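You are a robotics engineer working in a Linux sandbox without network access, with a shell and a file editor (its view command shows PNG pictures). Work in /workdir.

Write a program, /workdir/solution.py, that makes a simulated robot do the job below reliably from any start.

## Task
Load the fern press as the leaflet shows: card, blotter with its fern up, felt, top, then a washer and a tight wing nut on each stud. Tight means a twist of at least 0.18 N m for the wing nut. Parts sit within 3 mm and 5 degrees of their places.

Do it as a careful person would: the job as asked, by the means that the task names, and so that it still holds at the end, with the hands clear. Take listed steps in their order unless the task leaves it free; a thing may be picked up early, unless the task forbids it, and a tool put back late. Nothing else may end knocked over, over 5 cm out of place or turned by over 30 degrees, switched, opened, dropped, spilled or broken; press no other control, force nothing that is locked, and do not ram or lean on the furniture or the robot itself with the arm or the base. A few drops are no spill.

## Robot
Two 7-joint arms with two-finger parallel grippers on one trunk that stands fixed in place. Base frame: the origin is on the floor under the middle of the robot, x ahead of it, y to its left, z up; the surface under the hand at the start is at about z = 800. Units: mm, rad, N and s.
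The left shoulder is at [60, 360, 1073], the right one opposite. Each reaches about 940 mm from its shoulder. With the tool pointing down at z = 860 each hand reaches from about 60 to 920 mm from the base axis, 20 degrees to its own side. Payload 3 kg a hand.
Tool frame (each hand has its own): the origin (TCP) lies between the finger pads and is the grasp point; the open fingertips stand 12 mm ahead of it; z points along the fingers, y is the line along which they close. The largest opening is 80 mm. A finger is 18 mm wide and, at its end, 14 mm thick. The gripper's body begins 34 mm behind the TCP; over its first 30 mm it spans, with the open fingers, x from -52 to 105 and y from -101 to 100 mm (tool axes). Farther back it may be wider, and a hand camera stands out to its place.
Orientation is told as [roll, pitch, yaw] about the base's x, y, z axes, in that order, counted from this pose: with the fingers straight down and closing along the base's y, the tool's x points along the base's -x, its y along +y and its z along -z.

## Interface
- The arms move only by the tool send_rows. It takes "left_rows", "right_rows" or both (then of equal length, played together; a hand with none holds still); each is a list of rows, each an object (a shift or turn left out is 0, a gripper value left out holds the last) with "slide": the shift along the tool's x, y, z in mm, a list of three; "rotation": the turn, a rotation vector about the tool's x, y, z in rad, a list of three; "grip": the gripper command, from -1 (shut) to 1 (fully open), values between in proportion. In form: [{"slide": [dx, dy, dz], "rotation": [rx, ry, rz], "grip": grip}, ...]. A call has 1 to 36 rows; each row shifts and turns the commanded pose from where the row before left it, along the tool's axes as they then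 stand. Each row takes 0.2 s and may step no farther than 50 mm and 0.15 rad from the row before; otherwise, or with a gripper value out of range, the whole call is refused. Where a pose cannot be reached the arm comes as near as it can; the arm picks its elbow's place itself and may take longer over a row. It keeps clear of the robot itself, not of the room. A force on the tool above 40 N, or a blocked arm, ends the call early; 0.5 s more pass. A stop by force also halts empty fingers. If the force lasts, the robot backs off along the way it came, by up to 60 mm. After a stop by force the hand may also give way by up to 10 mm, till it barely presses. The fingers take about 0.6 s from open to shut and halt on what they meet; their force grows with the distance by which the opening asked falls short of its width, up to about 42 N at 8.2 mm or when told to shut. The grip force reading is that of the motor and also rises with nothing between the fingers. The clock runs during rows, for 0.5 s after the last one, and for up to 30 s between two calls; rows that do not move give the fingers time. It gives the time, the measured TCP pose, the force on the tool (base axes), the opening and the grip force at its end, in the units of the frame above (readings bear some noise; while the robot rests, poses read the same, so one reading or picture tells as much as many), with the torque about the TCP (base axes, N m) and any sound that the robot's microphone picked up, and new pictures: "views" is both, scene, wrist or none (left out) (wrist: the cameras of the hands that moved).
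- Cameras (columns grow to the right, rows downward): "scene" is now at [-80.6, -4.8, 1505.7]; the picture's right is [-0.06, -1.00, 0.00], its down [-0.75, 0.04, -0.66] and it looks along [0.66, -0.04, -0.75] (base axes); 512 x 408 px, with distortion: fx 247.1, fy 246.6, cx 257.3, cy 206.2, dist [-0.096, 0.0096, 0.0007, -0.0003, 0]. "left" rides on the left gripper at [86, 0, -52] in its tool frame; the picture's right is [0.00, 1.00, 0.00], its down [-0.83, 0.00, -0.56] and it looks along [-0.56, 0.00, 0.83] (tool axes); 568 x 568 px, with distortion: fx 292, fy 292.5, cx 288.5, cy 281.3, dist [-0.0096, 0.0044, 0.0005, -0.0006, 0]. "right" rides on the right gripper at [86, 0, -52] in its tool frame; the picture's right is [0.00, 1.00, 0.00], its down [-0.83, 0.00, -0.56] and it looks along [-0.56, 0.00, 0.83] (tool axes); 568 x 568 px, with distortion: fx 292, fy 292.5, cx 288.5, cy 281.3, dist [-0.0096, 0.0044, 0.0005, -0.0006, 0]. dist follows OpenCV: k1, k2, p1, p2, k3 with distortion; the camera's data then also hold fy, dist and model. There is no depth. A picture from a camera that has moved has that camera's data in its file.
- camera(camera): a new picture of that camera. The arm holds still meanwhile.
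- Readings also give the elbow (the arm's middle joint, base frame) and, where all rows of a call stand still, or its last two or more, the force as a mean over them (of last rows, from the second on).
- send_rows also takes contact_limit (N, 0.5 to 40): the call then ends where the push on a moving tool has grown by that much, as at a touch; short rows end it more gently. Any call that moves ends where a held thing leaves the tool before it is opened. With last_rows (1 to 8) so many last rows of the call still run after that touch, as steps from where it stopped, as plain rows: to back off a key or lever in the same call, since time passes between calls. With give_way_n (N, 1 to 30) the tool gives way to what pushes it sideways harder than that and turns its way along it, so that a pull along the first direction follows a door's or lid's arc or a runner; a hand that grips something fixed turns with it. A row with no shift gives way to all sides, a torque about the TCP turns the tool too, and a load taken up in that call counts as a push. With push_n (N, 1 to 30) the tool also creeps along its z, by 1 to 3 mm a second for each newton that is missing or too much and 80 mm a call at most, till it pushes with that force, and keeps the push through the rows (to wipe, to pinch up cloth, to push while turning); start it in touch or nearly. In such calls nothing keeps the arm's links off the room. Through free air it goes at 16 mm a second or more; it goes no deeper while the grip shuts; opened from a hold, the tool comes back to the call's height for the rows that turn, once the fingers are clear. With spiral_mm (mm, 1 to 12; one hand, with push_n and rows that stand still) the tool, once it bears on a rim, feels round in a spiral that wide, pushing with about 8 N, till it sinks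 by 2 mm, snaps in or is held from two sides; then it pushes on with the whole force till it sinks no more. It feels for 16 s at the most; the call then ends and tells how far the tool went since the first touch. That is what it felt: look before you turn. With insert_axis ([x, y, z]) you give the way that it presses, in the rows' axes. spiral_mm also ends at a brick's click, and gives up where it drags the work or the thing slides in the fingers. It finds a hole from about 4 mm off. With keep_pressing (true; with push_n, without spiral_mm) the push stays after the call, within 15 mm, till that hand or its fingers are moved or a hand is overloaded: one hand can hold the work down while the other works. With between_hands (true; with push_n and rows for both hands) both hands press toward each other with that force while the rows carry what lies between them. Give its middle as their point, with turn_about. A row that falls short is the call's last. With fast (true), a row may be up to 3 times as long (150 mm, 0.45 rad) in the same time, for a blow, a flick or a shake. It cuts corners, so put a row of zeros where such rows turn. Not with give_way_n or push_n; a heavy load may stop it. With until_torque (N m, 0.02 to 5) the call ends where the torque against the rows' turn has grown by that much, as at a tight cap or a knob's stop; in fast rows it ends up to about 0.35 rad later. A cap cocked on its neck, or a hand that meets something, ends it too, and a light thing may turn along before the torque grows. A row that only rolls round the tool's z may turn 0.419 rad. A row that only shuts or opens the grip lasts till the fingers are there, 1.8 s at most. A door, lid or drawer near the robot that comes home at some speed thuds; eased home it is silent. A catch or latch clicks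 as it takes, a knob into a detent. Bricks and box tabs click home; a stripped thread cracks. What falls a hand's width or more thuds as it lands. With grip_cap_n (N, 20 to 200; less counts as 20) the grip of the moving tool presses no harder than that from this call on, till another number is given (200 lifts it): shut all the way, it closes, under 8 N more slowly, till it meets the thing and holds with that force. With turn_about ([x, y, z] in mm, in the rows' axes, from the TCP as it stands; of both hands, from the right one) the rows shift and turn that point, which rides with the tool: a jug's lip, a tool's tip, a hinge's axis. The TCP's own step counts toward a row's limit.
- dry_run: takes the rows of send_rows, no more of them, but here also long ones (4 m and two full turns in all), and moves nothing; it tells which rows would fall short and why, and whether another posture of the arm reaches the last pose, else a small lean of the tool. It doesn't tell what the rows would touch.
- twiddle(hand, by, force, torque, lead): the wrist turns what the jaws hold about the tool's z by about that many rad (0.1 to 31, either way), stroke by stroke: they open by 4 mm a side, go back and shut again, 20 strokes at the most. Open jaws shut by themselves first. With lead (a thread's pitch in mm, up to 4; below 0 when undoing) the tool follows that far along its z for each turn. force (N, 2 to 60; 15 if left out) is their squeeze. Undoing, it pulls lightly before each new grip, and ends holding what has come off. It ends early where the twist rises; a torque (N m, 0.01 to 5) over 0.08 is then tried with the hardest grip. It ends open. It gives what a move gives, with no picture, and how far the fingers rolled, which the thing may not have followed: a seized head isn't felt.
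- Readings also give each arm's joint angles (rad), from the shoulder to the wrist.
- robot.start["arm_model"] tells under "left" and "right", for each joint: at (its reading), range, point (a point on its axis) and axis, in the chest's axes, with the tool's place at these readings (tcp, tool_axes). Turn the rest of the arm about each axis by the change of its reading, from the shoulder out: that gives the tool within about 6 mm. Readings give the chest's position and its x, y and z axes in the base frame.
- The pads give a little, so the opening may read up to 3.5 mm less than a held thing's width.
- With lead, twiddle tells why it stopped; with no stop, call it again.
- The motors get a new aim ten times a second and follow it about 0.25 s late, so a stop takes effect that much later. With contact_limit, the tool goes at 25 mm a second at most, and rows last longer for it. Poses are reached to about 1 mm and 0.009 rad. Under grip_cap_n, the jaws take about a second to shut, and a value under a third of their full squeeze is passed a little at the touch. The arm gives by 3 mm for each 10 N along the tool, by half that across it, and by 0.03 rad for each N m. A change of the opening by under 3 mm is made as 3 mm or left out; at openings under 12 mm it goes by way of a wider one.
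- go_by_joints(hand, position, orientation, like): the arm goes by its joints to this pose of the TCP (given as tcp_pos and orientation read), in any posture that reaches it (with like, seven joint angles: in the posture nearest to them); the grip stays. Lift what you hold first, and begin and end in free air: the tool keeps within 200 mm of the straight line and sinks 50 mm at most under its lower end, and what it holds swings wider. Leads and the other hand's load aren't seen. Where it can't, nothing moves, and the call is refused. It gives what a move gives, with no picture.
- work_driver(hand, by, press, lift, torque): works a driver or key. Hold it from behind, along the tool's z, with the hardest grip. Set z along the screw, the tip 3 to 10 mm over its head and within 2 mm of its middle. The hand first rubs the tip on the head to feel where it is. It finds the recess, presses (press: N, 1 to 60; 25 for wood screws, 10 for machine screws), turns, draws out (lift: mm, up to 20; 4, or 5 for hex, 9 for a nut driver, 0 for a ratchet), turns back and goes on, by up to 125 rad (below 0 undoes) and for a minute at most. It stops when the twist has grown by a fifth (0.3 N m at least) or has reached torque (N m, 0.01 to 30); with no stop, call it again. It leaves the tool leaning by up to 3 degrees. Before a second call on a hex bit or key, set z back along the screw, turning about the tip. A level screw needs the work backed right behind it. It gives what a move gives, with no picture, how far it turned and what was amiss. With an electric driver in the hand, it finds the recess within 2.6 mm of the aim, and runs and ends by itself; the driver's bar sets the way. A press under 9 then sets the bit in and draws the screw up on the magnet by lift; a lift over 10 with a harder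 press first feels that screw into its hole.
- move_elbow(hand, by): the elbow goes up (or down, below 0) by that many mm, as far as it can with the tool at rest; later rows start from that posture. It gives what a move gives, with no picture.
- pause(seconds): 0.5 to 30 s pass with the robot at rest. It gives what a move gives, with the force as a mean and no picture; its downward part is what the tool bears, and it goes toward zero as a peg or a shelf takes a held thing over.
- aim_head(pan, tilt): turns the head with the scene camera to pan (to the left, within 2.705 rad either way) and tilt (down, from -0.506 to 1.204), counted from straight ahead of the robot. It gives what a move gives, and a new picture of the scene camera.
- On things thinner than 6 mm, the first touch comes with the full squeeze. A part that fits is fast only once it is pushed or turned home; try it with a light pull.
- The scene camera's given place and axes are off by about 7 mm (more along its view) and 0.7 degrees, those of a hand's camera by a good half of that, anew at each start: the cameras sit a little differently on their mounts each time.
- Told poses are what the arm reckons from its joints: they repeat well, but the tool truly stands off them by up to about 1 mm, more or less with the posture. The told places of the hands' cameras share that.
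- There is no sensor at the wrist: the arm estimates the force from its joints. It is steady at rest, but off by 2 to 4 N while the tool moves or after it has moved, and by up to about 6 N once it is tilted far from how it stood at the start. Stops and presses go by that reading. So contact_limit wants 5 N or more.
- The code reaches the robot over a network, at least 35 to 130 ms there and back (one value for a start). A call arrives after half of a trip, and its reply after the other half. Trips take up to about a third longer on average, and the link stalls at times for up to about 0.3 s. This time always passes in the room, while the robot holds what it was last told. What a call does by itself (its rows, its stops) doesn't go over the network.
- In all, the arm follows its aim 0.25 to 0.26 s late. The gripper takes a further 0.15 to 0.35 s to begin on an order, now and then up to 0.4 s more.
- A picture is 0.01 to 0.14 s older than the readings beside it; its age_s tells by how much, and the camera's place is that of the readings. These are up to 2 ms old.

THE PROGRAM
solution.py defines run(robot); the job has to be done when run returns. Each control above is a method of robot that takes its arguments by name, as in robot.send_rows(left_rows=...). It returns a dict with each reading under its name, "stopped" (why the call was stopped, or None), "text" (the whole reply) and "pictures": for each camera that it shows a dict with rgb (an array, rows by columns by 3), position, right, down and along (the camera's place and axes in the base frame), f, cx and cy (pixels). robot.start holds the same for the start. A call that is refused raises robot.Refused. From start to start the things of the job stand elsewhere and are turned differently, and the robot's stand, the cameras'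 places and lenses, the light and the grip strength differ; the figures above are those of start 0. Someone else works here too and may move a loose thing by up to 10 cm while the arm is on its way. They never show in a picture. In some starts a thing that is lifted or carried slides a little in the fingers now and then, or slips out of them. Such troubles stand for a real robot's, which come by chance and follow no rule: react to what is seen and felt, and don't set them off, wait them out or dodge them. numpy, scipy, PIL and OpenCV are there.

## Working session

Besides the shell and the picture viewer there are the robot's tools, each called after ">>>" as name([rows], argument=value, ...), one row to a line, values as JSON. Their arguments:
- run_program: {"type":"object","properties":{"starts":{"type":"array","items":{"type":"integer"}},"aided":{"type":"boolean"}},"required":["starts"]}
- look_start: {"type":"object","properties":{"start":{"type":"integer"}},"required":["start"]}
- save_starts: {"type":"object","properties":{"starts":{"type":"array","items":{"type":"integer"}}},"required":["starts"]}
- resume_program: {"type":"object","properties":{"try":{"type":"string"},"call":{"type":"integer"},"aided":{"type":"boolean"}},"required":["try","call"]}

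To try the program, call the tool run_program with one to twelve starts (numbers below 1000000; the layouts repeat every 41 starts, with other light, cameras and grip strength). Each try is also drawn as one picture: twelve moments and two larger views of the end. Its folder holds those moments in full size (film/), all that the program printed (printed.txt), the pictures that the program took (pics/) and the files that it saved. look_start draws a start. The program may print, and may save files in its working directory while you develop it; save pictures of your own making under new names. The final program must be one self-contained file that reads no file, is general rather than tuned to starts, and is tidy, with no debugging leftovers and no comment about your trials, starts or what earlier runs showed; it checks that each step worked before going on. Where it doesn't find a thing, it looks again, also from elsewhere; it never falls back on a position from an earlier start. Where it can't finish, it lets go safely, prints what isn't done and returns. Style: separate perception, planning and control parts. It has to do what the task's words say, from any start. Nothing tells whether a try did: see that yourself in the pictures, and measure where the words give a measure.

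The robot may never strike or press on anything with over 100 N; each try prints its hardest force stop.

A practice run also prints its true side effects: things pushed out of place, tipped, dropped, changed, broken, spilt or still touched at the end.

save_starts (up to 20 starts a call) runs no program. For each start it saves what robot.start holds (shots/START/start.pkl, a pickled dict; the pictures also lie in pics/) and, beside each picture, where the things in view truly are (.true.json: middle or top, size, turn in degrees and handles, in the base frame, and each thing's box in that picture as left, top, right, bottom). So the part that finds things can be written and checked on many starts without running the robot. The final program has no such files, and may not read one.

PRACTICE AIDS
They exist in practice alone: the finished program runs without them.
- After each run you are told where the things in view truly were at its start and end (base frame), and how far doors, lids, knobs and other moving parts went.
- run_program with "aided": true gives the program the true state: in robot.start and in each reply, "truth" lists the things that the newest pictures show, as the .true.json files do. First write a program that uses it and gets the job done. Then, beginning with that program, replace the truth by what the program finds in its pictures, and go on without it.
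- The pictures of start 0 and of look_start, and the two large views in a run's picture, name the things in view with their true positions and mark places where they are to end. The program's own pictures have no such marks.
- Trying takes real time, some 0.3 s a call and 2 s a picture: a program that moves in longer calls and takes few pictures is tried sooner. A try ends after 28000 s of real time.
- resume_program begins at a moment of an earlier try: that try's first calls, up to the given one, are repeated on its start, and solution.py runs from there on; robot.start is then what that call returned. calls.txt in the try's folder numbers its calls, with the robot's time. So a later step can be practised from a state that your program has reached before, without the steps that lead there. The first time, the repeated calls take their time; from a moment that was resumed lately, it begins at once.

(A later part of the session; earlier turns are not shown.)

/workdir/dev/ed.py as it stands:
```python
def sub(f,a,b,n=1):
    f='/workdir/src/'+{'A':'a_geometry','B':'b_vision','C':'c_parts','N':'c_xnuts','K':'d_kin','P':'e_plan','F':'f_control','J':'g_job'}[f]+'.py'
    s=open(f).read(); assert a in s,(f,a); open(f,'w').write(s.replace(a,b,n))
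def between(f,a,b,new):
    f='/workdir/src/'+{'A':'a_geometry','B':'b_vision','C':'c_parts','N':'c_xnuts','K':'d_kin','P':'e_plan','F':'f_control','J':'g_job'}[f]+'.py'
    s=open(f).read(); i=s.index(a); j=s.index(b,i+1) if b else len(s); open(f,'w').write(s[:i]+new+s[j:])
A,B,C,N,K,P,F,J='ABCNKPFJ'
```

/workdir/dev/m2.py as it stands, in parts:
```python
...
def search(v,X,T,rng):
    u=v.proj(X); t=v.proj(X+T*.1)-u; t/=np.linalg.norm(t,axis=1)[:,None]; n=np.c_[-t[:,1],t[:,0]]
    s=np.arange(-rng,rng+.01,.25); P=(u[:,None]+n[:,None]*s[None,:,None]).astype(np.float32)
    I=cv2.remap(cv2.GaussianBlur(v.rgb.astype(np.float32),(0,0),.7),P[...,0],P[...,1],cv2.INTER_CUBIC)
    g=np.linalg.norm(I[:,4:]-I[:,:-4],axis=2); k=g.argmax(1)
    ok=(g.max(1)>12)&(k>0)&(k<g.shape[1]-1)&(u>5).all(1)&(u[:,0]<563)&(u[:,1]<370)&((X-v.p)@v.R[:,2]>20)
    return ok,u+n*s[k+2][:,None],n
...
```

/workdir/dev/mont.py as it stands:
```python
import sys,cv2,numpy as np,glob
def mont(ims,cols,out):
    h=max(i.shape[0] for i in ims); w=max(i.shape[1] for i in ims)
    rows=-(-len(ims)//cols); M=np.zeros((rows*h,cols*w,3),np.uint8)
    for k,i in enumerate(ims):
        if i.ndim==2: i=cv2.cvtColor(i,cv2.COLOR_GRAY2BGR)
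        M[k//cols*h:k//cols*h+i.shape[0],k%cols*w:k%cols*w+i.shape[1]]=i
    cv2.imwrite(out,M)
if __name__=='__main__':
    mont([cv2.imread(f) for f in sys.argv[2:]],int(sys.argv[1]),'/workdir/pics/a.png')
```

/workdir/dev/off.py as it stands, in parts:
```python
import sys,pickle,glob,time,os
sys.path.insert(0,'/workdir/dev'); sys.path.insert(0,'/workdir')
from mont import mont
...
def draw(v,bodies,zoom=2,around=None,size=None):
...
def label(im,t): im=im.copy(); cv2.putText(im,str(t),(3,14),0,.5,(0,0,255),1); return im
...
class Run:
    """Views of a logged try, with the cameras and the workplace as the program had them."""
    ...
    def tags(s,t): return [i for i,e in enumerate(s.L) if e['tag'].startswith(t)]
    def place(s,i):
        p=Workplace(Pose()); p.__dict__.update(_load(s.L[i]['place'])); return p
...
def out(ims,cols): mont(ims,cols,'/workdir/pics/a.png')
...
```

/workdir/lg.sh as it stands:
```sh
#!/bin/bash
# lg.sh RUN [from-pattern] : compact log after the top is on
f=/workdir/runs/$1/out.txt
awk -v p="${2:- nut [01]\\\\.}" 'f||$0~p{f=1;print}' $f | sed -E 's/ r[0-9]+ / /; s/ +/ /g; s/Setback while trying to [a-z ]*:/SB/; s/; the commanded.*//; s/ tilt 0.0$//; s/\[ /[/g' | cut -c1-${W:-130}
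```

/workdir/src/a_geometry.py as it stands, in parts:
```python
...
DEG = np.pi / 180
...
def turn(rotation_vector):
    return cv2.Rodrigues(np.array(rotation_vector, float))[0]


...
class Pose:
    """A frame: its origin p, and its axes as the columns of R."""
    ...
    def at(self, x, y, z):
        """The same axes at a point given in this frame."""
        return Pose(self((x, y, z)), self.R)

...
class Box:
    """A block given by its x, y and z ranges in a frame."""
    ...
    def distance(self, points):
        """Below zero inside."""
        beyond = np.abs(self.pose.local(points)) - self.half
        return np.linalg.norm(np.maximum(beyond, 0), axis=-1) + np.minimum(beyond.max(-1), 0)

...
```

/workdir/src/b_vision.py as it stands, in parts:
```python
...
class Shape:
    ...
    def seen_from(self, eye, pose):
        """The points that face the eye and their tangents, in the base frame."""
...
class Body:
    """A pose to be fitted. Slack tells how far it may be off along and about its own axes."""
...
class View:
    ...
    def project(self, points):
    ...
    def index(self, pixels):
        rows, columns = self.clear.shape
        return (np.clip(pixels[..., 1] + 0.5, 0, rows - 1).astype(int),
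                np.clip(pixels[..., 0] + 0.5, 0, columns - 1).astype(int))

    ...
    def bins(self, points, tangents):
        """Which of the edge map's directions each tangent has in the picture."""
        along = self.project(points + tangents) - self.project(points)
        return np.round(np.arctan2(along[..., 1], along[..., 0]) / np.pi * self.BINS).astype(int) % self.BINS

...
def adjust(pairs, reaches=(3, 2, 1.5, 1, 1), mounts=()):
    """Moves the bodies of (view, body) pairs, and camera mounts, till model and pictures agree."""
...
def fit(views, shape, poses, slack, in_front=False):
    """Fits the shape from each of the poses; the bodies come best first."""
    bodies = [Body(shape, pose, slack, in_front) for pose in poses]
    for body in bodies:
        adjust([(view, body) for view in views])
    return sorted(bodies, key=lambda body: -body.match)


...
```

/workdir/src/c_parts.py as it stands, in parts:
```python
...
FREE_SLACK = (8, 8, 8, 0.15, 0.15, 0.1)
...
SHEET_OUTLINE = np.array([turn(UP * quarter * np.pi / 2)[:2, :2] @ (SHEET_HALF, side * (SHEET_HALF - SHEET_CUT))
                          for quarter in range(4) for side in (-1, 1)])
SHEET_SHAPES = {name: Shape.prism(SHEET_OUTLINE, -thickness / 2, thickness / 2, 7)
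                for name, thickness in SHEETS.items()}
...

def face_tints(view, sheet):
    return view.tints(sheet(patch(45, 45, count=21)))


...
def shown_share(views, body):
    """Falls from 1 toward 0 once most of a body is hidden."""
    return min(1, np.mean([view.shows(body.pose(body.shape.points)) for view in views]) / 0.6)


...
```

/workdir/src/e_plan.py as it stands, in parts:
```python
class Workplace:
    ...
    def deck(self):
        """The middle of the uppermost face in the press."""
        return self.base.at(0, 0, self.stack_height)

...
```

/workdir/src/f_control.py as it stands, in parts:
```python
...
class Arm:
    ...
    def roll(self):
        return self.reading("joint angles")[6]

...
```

```bash
cd /workdir && ./lg.sh 029_start360 | grep -v 'stroke\|\] stud' | awk '$1+0>370' | W=100 cut -c1-100 | head -90; echo; ./lg.sh 029_start530 | awk '$1+0>770 && $1+0<1010 || $1+0>1590' | grep -v 'stroke\|\] stud' | cut -c1-100 | head -40
```

```text
382s #239 [68] washer 0.87 [-99.9 74.1 8. ] tilt 0
390s #244 !! grip<pick ['stopped in row 1 (left hand): the force on the tool passed its limit at 49 
399s #251 [71] held 0.33 tilt 1 [0.1 0. 7.1] [0. 0. -0.1]
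404s #253 on stud [-0.2 -0.2 9.1]
406s #256 [72] washer on its stud 0.28 [533.8 10.5 852.1] yaw 0.0
406s #256 SB the washer on its stud is not where it was looked for
408s #258 [73] press base 0.80 [474.6 -49.9 810.2] yaw 0.1
414s #264 [76] washer 0.44 [104.9 63.1 49.4] tilt 74
436s #276 [82] washer 0.87 [-99.8 74. 7.7] tilt 0
442s #282 [85] washer 0.87 [-99.8 74.3 8.1] tilt 0
458s #294 [88] held 0.77 tilt 0 [0.2 0. 7.6] [-0.2 -0. 0.1]
462s #296 on stud [-0.5 -0.5 9. ]
465s #299 [89] washer on its stud 0.77 [535.5 9.9 852.3] yaw 0.0
472s #305 [92] washer 0.90 [-100.1 23.9 7.7] tilt 0
494s #319 [95] held 0.89 tilt 0 [-0.4 -0. 11.8] [-0.2 -0. 0.1]
502s #326 on stud [0.6 0.3 9.1]
505s #329 [96] washer on its stud 0.77 [414.9 10.5 851.6] yaw 0.0
519s #337 [99] nut 0.86 [-141.3 -1.7 6.7] tilt 90 roll 0
530s #344 [100] nut in hand 0.92 op 32.7/34.0 lean 90 -> 91
553s #355 [103] nut 0.93 [44.9 -51.4 42.5] tilt 0 roll -0
569s #366 [106] held 0.90 tilt 0 [-0.3 0. 13.4] [-0.3 0. 0.1]
576s #371 on stud [0.2 0. 7.6]
604s #386 [109] nut 0.72 [-121.1 -206.8 6.5] tilt 91 roll 1
616s #395 [110] nut in hand 0.85 op 32.9/34.0 lean 91 -> 90
640s #406 [113] nut 0.81 [44.8 48.1 42.3] tilt 3 roll -0
660s #419 [116] held 0.56 tilt 1 [0.1 -0. 13.5] [0.2 0. -0.1]
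665s #422 on stud [-0. 0.4 8.5]
691s #437 [119] nut 0.79 [-99.8 258.8 -0.1] tilt 1 roll -1
707s #448 [122] held 0.54 tilt 1 [0. 0. 13.3] [-0. -0. 0.1]
712s #450 on stud [-0. -0.1 7.5]
739s #465 [125] nut 0.79 [-160.6 -327.1 -2.3] tilt 92 roll 0
750s #473 [126] nut in hand 0.81 op 29.7/30.6 lean 93 -> 92
752s #474 !! set_down<turn_nut ['stopped in row 8 (left hand): the held thing left the tool
752s #474 SB stopped in row 8 (left hand): the held thing left the tool
755s #476 [127] press base 0.75 [474.8 -50.2 810.1] yaw 0.2
761s #482 [130] nut 0.00 [-160.2 -78.6 -10.9] tilt 13 roll 2
798s #504 [139] nut 0.79 [-167.5 -132.2 1.3] tilt 119 roll 1
805s #510 [142] nut 0.81 [-167.4 -132.3 1.2] tilt 119 roll 0
822s #519 [143] nut in hand 0.43 op 15.4/21.8 lean -169 -> -166
837s #530 [146] nut 0.79 [-107.2 166.3 10. ] tilt 119 roll 1
848s #536 !! turn_nut<pick_nut ['stopped in row 4 (left hand): the held thing left the tool
848s #536 SB stopped in row 4 (left hand): the held thing left the tool
852s #538 [147] press base 0.75 [474.9 -50.2 810. ] yaw 0.2
859s #544 [150] nut 0.80 [-101.5 161.5 10.4] tilt 119 roll -1
873s #552 [153] nut 0.82 [-101.6 161.3 10. ] tilt 119 roll 0
883s #559 [154] nut in hand 0.66 op 32.7/34.0 lean 119 -> 118
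885s #560 !! set_down<turn_nut ['heard: thud', 'stopped in row 5 (left hand): the held thing left th
885s #560 SB stopped in row 5 (left hand): the held thing left the tool
890s #563 [155] press base 0.74 [475.1 -50.4 810.1] yaw 0.2
896s #569 [158] nut 0.87 [-101.5 161.7 -0.4] tilt 1 roll 1
904s #575 [161] nut 0.85 [-101.5 161.6 -0.3] tilt 2 roll 1
921s #586 [164] held 0.73 tilt 1 [-0.2 0. 13.4] [-0.3 -0. 0.1]
926s #589 on stud [0.2 0.4 7.8]
940s #598 [165] press base 0.74 [475.1 -50.1 810.1] yaw 0.5
949s #600 The press is loaded and its nuts are tight.
966s #606 END real 1559 cpu 57 pictures 168

771s #475 on stud [0.2 0.1 7.4]
798s #490 [118] nut 0.83 [-117.7 -165.3 4.4] tilt 90 roll -19
816s #499 [119] nut in hand 0.50 op 15.4/14.0 lean 110 -> -72
833s #510 [122] nut 0.87 [-101.2 158.4 4.9] tilt 90 roll -18
850s #517 [123] nut in hand 0.82 op 15.4/14.0 lean 175 -> 100
864s #528 [126] nut 0.91 [-101.2 159.7 4.9] tilt 90 roll 18
883s #536 [127] nut in hand 0.80 op 15.4/14.0 lean -46 -> 108
898s #547 [130] nut 0.86 [-100.7 160.4 5.1] tilt 90 roll -18
917s #556 [131] nut in hand 0.86 op 15.4/14.0 lean -176 -> -137
932s #567 [134] nut 0.83 [-101.1 160.4 5.5] tilt 90 roll -19
950s #576 [135] nut in hand 0.45 op 15.0/14.0 lean 148 -> 67
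965s #587 [138] nut 0.88 [-99.6 159.6 5.1] tilt 90 roll -18
984s #596 [139] nut in hand 0.39 op 15.0/14.0 lean 177 -> -132
992s #601 SB the nut does not stand up
996s #604 [140] press base 0.86 [475.5 -98.7 809.8] yaw -0.2
1002s #610 [143] nut 0.89 [-98.7 159.9 4.7] tilt 90 roll -17
1592s #950 [223] nut in hand 0.80 op 15.0/14.0 lean -178 -> 108
1600s #955 SB the nut does not stand up
1604s #958 [224] press base 0.84 [475.5 -98.5 809.7] yaw -0.2
1611s #964 [227] nut 0.91 [-101.4 160. 5.1] tilt 90 roll -18
1618s #970 [230] nut 0.86 [-101.4 160.2 5.3] tilt 90 roll -18
1630s #979 [231] nut in hand 0.97 op 31.7/34.0 lean 90 -> 90
1654s #990 [234] nut 0.89 [45.7 54. 40.5] tilt 1 roll -1
1670s #1001 [237] held 0.85 tilt 0 [-0.1 -0. 13.8] [-0.1 -0. 0.2]
1676s #1006 on stud [-0. -0. 7.4]
1697s #1021 [240] nut 0.90 [-99.5 261.6 -1.8] tilt 1 roll 1
1713s #1032 [243] held 0.88 tilt 0 [0.2 0. 13.8] [0.2 -0. 0.3]
1718s #1035 on stud [-0. 0.1 7.9]
1734s #1044 [244] press base 0.76 [474.7 -97.3 809.6] yaw -0.8
1745s #1053 [245] press base 0.76 [473.8 -98.6 809.6] yaw -0.1
1752s #1055 The press is loaded and its nuts are tight.
1771s #1061 END real 2893 cpu 83 pictures 248
```

```bash
cd /workdir
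cat > dev/s2.py <<'E'
from off import *
ims=[]
for n in sys.argv[1:]:
    r=Run('029_start'+n); idx=r.tags('square_sheet'); last={}
    for i in idx: last[len(r.place(i).stack)]=i
    for k,i in last.items():
        v=r[i]; b=r.place(i+1).base
        ims.append(label(draw(v,[],2.2,b((-66,35,22)),(420,170)),f'{n} {i}'))
out(ims,3)
E
python3 dev/s2.py 447 633 360; ./lg.sh 029_start447 . | sed -n 4,22p
```

```text
50s #29 [11] card 0.87 [545.1 -364.9 880.2] yaw 129.9 tilt 90.1
53s #31 [12] card 0.91 [545.1 -364.9 880.2] yaw 122.3 tilt 90.1
70s #39 [14] held card 0.86 [483.4 -149.5 920.5] yaw -0.5 tilt 33.3
70s #39 [14] press base 0.90 [474.1 -148.6 809.9] yaw 0.0
72s #40 !! lay_sheet<load_sheet ['right hand out of reach, approached as far as the arm can: row 3 (row 3: joint 6 at its end (1 i
72s #40 SB the pose is out of reach
79s #43 [15] press base 0.94 [474.9 -149.9 809.7] yaw 0.1
93s #48 [17] held card 0.87 [482.2 -150.7 920.9] yaw -1.0 tilt 33.1
93s #48 [17] press base 0.86 [474. -148.5 809.9] yaw 0.0
96s #50 [18] held card 0.70 [481.5 -148.9 874.7] yaw -0.2 tilt 33.1
96s #50 [18] press base 0.94 [474.4 -149.1 810. ] yaw -0.2
117s #62 [19] press base 0.92 [475. -149.9 810.2] yaw 0.0
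117s #62 [19] laid card 0.88 [473.7 -149.4 828.2] yaw -0.0
120s #64 [20] blotter 0.96 [435.4 -364.8 880.1] yaw 77.5 tilt 90.0
124s #66 [21] blotter 0.97 [435.4 -364.8 880.3] yaw 148.4 tilt 90.0
137s #73 [23] held blotter 0.74 [482.4 -148. 925. ] yaw 0.2 tilt 33.6
137s #73 [23] press base 0.87 [474.1 -149.2 809.9] yaw 0.0
139s #75 [24] held blotter 0.67 [480.9 -148.5 879. ] yaw 0.0 tilt 33.1
139s #75 [24] press base 0.84 [474. -148.9 810.2] yaw -0.2
```

View /workdir/pics/a.png

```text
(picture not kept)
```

```bash
cd /workdir
python3 - <<'E'
import re,glob
for f in sorted(glob.glob('/workdir/runs/029_*/out.txt')):
    o=[];w=None;bz=None;nz=[]
    for l in list(open(f))[:400]:
        m=re.search(r'\[7\] press base 0\.[1-9]\d \[\s*\S+\s+\S+\s+([\d.]+)',l)
        if m: bz=float(m[1])
        m=re.search(r'\] washer [\d.]+ \[\s*(\S+)\s+(\S+)\s+([\d.]+)',l)
        if m: w=float(m[2]),float(m[3])
        m=re.search(r'\] held [\d.]+ tilt \d+ \[\s*\S+\s+\S+\s+([\d.]+)',l)
        if m and w:
            if float(m[1])>9.5: o.append(f"{'L' if w[0]>0 else 'R'} seen{w[1]-8:+.1f} touch{w[1]+float(m[1])-12-8:+.1f}")
            w=None
    print(f[-11:-8],bz,*o)
E
```

```text
121 810.2 R seen+0.0 touch-0.8 L seen-0.6 touch-0.5
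207 810.4 R seen-0.3 touch-0.8 L seen-0.1 touch-1.0
317 810.0 R seen-0.3 touch-0.5 L seen-0.4 touch-0.6
360 809.9 R seen+0.1 touch-0.6 L seen-0.3 touch-0.5
372 810.0 R seen+0.0 touch-0.5 R seen-8.0 touch-8.6 L seen-0.3 touch-0.6
447 810.1 R seen-0.3 touch-0.9 L seen-0.8 touch-1.0
473 810.0 R seen-0.3 touch-0.8 L seen-0.4 touch-0.2
530 810.6 R seen-1.1 touch-1.5 L seen-1.7 touch-1.6
568 809.6 R seen-0.6 touch-0.1 L seen-1.0 touch-0.7
580 810.1 R seen-0.6 touch-0.7 L seen-0.4 touch-0.6
633 809.7 R seen+0.0 touch-0.3 L seen-0.7 touch-0.4
672 809.5 R seen-0.6 touch+0.1 L seen+0.2 touch-0.4
```

```bash
cd /workdir && cp -r src bak/src_029
python3 - <<'E'
import sys; sys.path.insert(0,'/workdir/dev')
from ed import *
sub(C,'''def face_tints(view, sheet):''','''def outline_poses(view):
    """Poses at which a sheet shares four corners in a row with an even patch of the picture."""
    roughness = view.edge_map(0).max(0)
    for limit in (0.2, 0.3, 0.45):
        even = cv2.morphologyEx((roughness < limit) * view.clear, cv2.MORPH_OPEN, np.ones((5, 5)))
        for outline in cv2.findContours(even, cv2.RETR_LIST, cv2.CHAIN_APPROX_SIMPLE)[0]:
            corners = cv2.approxPolyDP(cv2.convexHull(outline), 2, True)
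            if len(corners) < 4 or cv2.contourArea(outline) < 1200:
                continue
            rays = view.rays(corners) @ view.pose.R
            for first, phase in itertools.product(range(len(rays)), (0, 1)):
                model = np.c_[SHEET_OUTLINE[phase:phase + 4] * 0.96, np.zeros(4)]
                seen = np.roll(rays[:, :2] / rays[:, 2:], first, 0)[:4]
                turns, places = cv2.solvePnPGeneric(model, seen, np.eye(3), None, flags=cv2.SOLVEPNP_IPPE)[1:3]
                yield from (view.pose @ Pose(p.ravel(), turn(r)) for r, p in zip(turns, places))


def strayed_sheets(views, name, space):
    """Whatever has a sheet's shape within a space (a box), whichever way it lies; best first."""
    shape, poses = SHEET_SHAPES[name], []
    for view in views:
        edge_map = view.edge_map(3)

        def score(pose):
            points, tangents = shape.seen_from(view.pose.p, pose)
            return edge_map[(view.bins(points, tangents), *view.index(view.project(points)))].mean()

        for pose in sorted((pose for pose in outline_poses(view) if space.distance(pose.p) < 0), key=score)[-14:]:
            body = Body(shape, pose, (30, 30, 30, 0.3, 0.3, 0.3))
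            adjust([(view, body)], (6, 4, 3, 2))
            adjust([(each, body) for each in views], (6, 4))
            poses.append(body.pose)
    return fit(views, shape, poses, FREE_SLACK)


def face_tints(view, sheet):''')
E
cat > dev/s3.py <<'E'
from off import *
r=Run('029_start473'); print([(i,r.L[i]['tag'][:12],r.L[i]['cam'][0]) for i in range(60,76)])
r.L=r.L[:120]; pickle.dump(r.L,open('/workdir/runs/029_start473/log.pkl','wb'))
E
python3 dev/s3.py; rm -rf runs/029_start473/pics
```

```text
[(60, 'lay_top<load', 'l'), (61, 'lay_top<load', 'l'), (62, 'find_base<re', 'l'), (63, 'find_top<loa', 'l'), (64, 'lay_top<load', 'l'), (65, 'lay_top<load', 'l'), (66, 'find_base<re', 'l'), (67, 'find_top<loa', 'l'), (68, 'lay_top<load', 'l'), (69, 'lay_top<load', 'l'), (70, 'find_base<re', 'l'), (71, 'find_top<loa', 'l'), (72, 'lay_top<load', 'l'), (73, 'lay_top<load', 'l'), (74, 'find_top<loa', 'l'), (75, 'sweep<find_n', 'l')]
```

```bash
cd /workdir && cat > dev/s3.py <<'E'
from off import *
W={}
for f in sorted(glob.glob('runs/02[89]_*')):
    r=Run(f[5:]); 
    for i in r.tags('square_sheet'):
        p=r.place(i); k=len(p.stack)
        if '473' in f and k==2: continue
        W.setdefault(('laid',k),[]).append(np.median(face_tints(r[i],p.deck.at(0,0,4)),0))
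    p=r.place(r.tags('view_racked<pick')[0])
    for i,n in zip(r.tags('view_racked<name'),('blotter','felt','card')):
        W.setdefault(('rack',n),[]).append(np.median(face_tints(r[i],p.racked[n].at(0,0,3)),0))
    W.setdefault('base',[]).append(np.median(face_tints(r[7],p.deck),0))
for k,v in W.items(): v=np.array(v); print(k,v.min(0),v.max(0),v.sum(1).min().round(2),v.sum(1).max().round(2))
r=Run('029_start473'); ids=[i for i in r.tags('sweep') if r.L[i]['cam']=='right'][:3]; p=r.place(ids[0]); V=[r[i] for i in ids]
t=time.time(); B=strayed_sheets(V,'felt',Box(p.board,(-220,300),(-500,350),(-25,110))); print(time.time()-t)
for b in B[:12]: print(f'{b.match:.2f} {shown_share(V,b):.2f}',b.pose.p,round(b.pose.tilt/DEG))
out([draw(v,B[:1],.75) for v in V],3)
E
python3 dev/s3.py
```

```text
('laid', 0) [0.15 0.39] [0.24 0.44] 0.54 0.68
('laid', 1) [-0.05 -0.02] [0.02 0.04] -0.06 0.04
('laid', 2) [-0.3  -0.38] [-0.27 -0.32] -0.68 -0.61
('rack', 'blotter') [-0.07  0.04] [-0.04  0.14] -0.02 0.1
('rack', 'felt') [-0.09 -0.08] [-0.05 -0.02] -0.16 -0.08
('rack', 'card') [0.29 0.47] [0.44 0.58] 0.76 1.02
base [0.21 0.41] [0.35 0.5 ] 0.62 0.83
1.8253114223480225
0.96 1.00 [ 530.18 -167.66  837.66] 180
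0.96 1.00 [ 530.18 -167.66  837.66] 180
0.96 1.00 [ 530.18 -167.66  837.66] 180
0.68 1.00 [ 530.   -167.93  840.62] 177
0.67 1.00 [ 530.22 -167.7   840.5 ] 177
0.67 1.00 [ 530.16 -167.71  840.56] 177
0.57 1.00 [ 530.27 -166.81  838.62] 177
0.51 0.46 [300.58 148.31 913.8 ] 71
0.44 0.95 [ 779.16 -196.    801.49] 41
0.42 1.00 [ 544.21 -174.08  827.7 ] 178
0.40 1.00 [ 529.2  -169.59  823.57] 165
0.37 1.00 [ 551.71 -177.    825.48] 179
```

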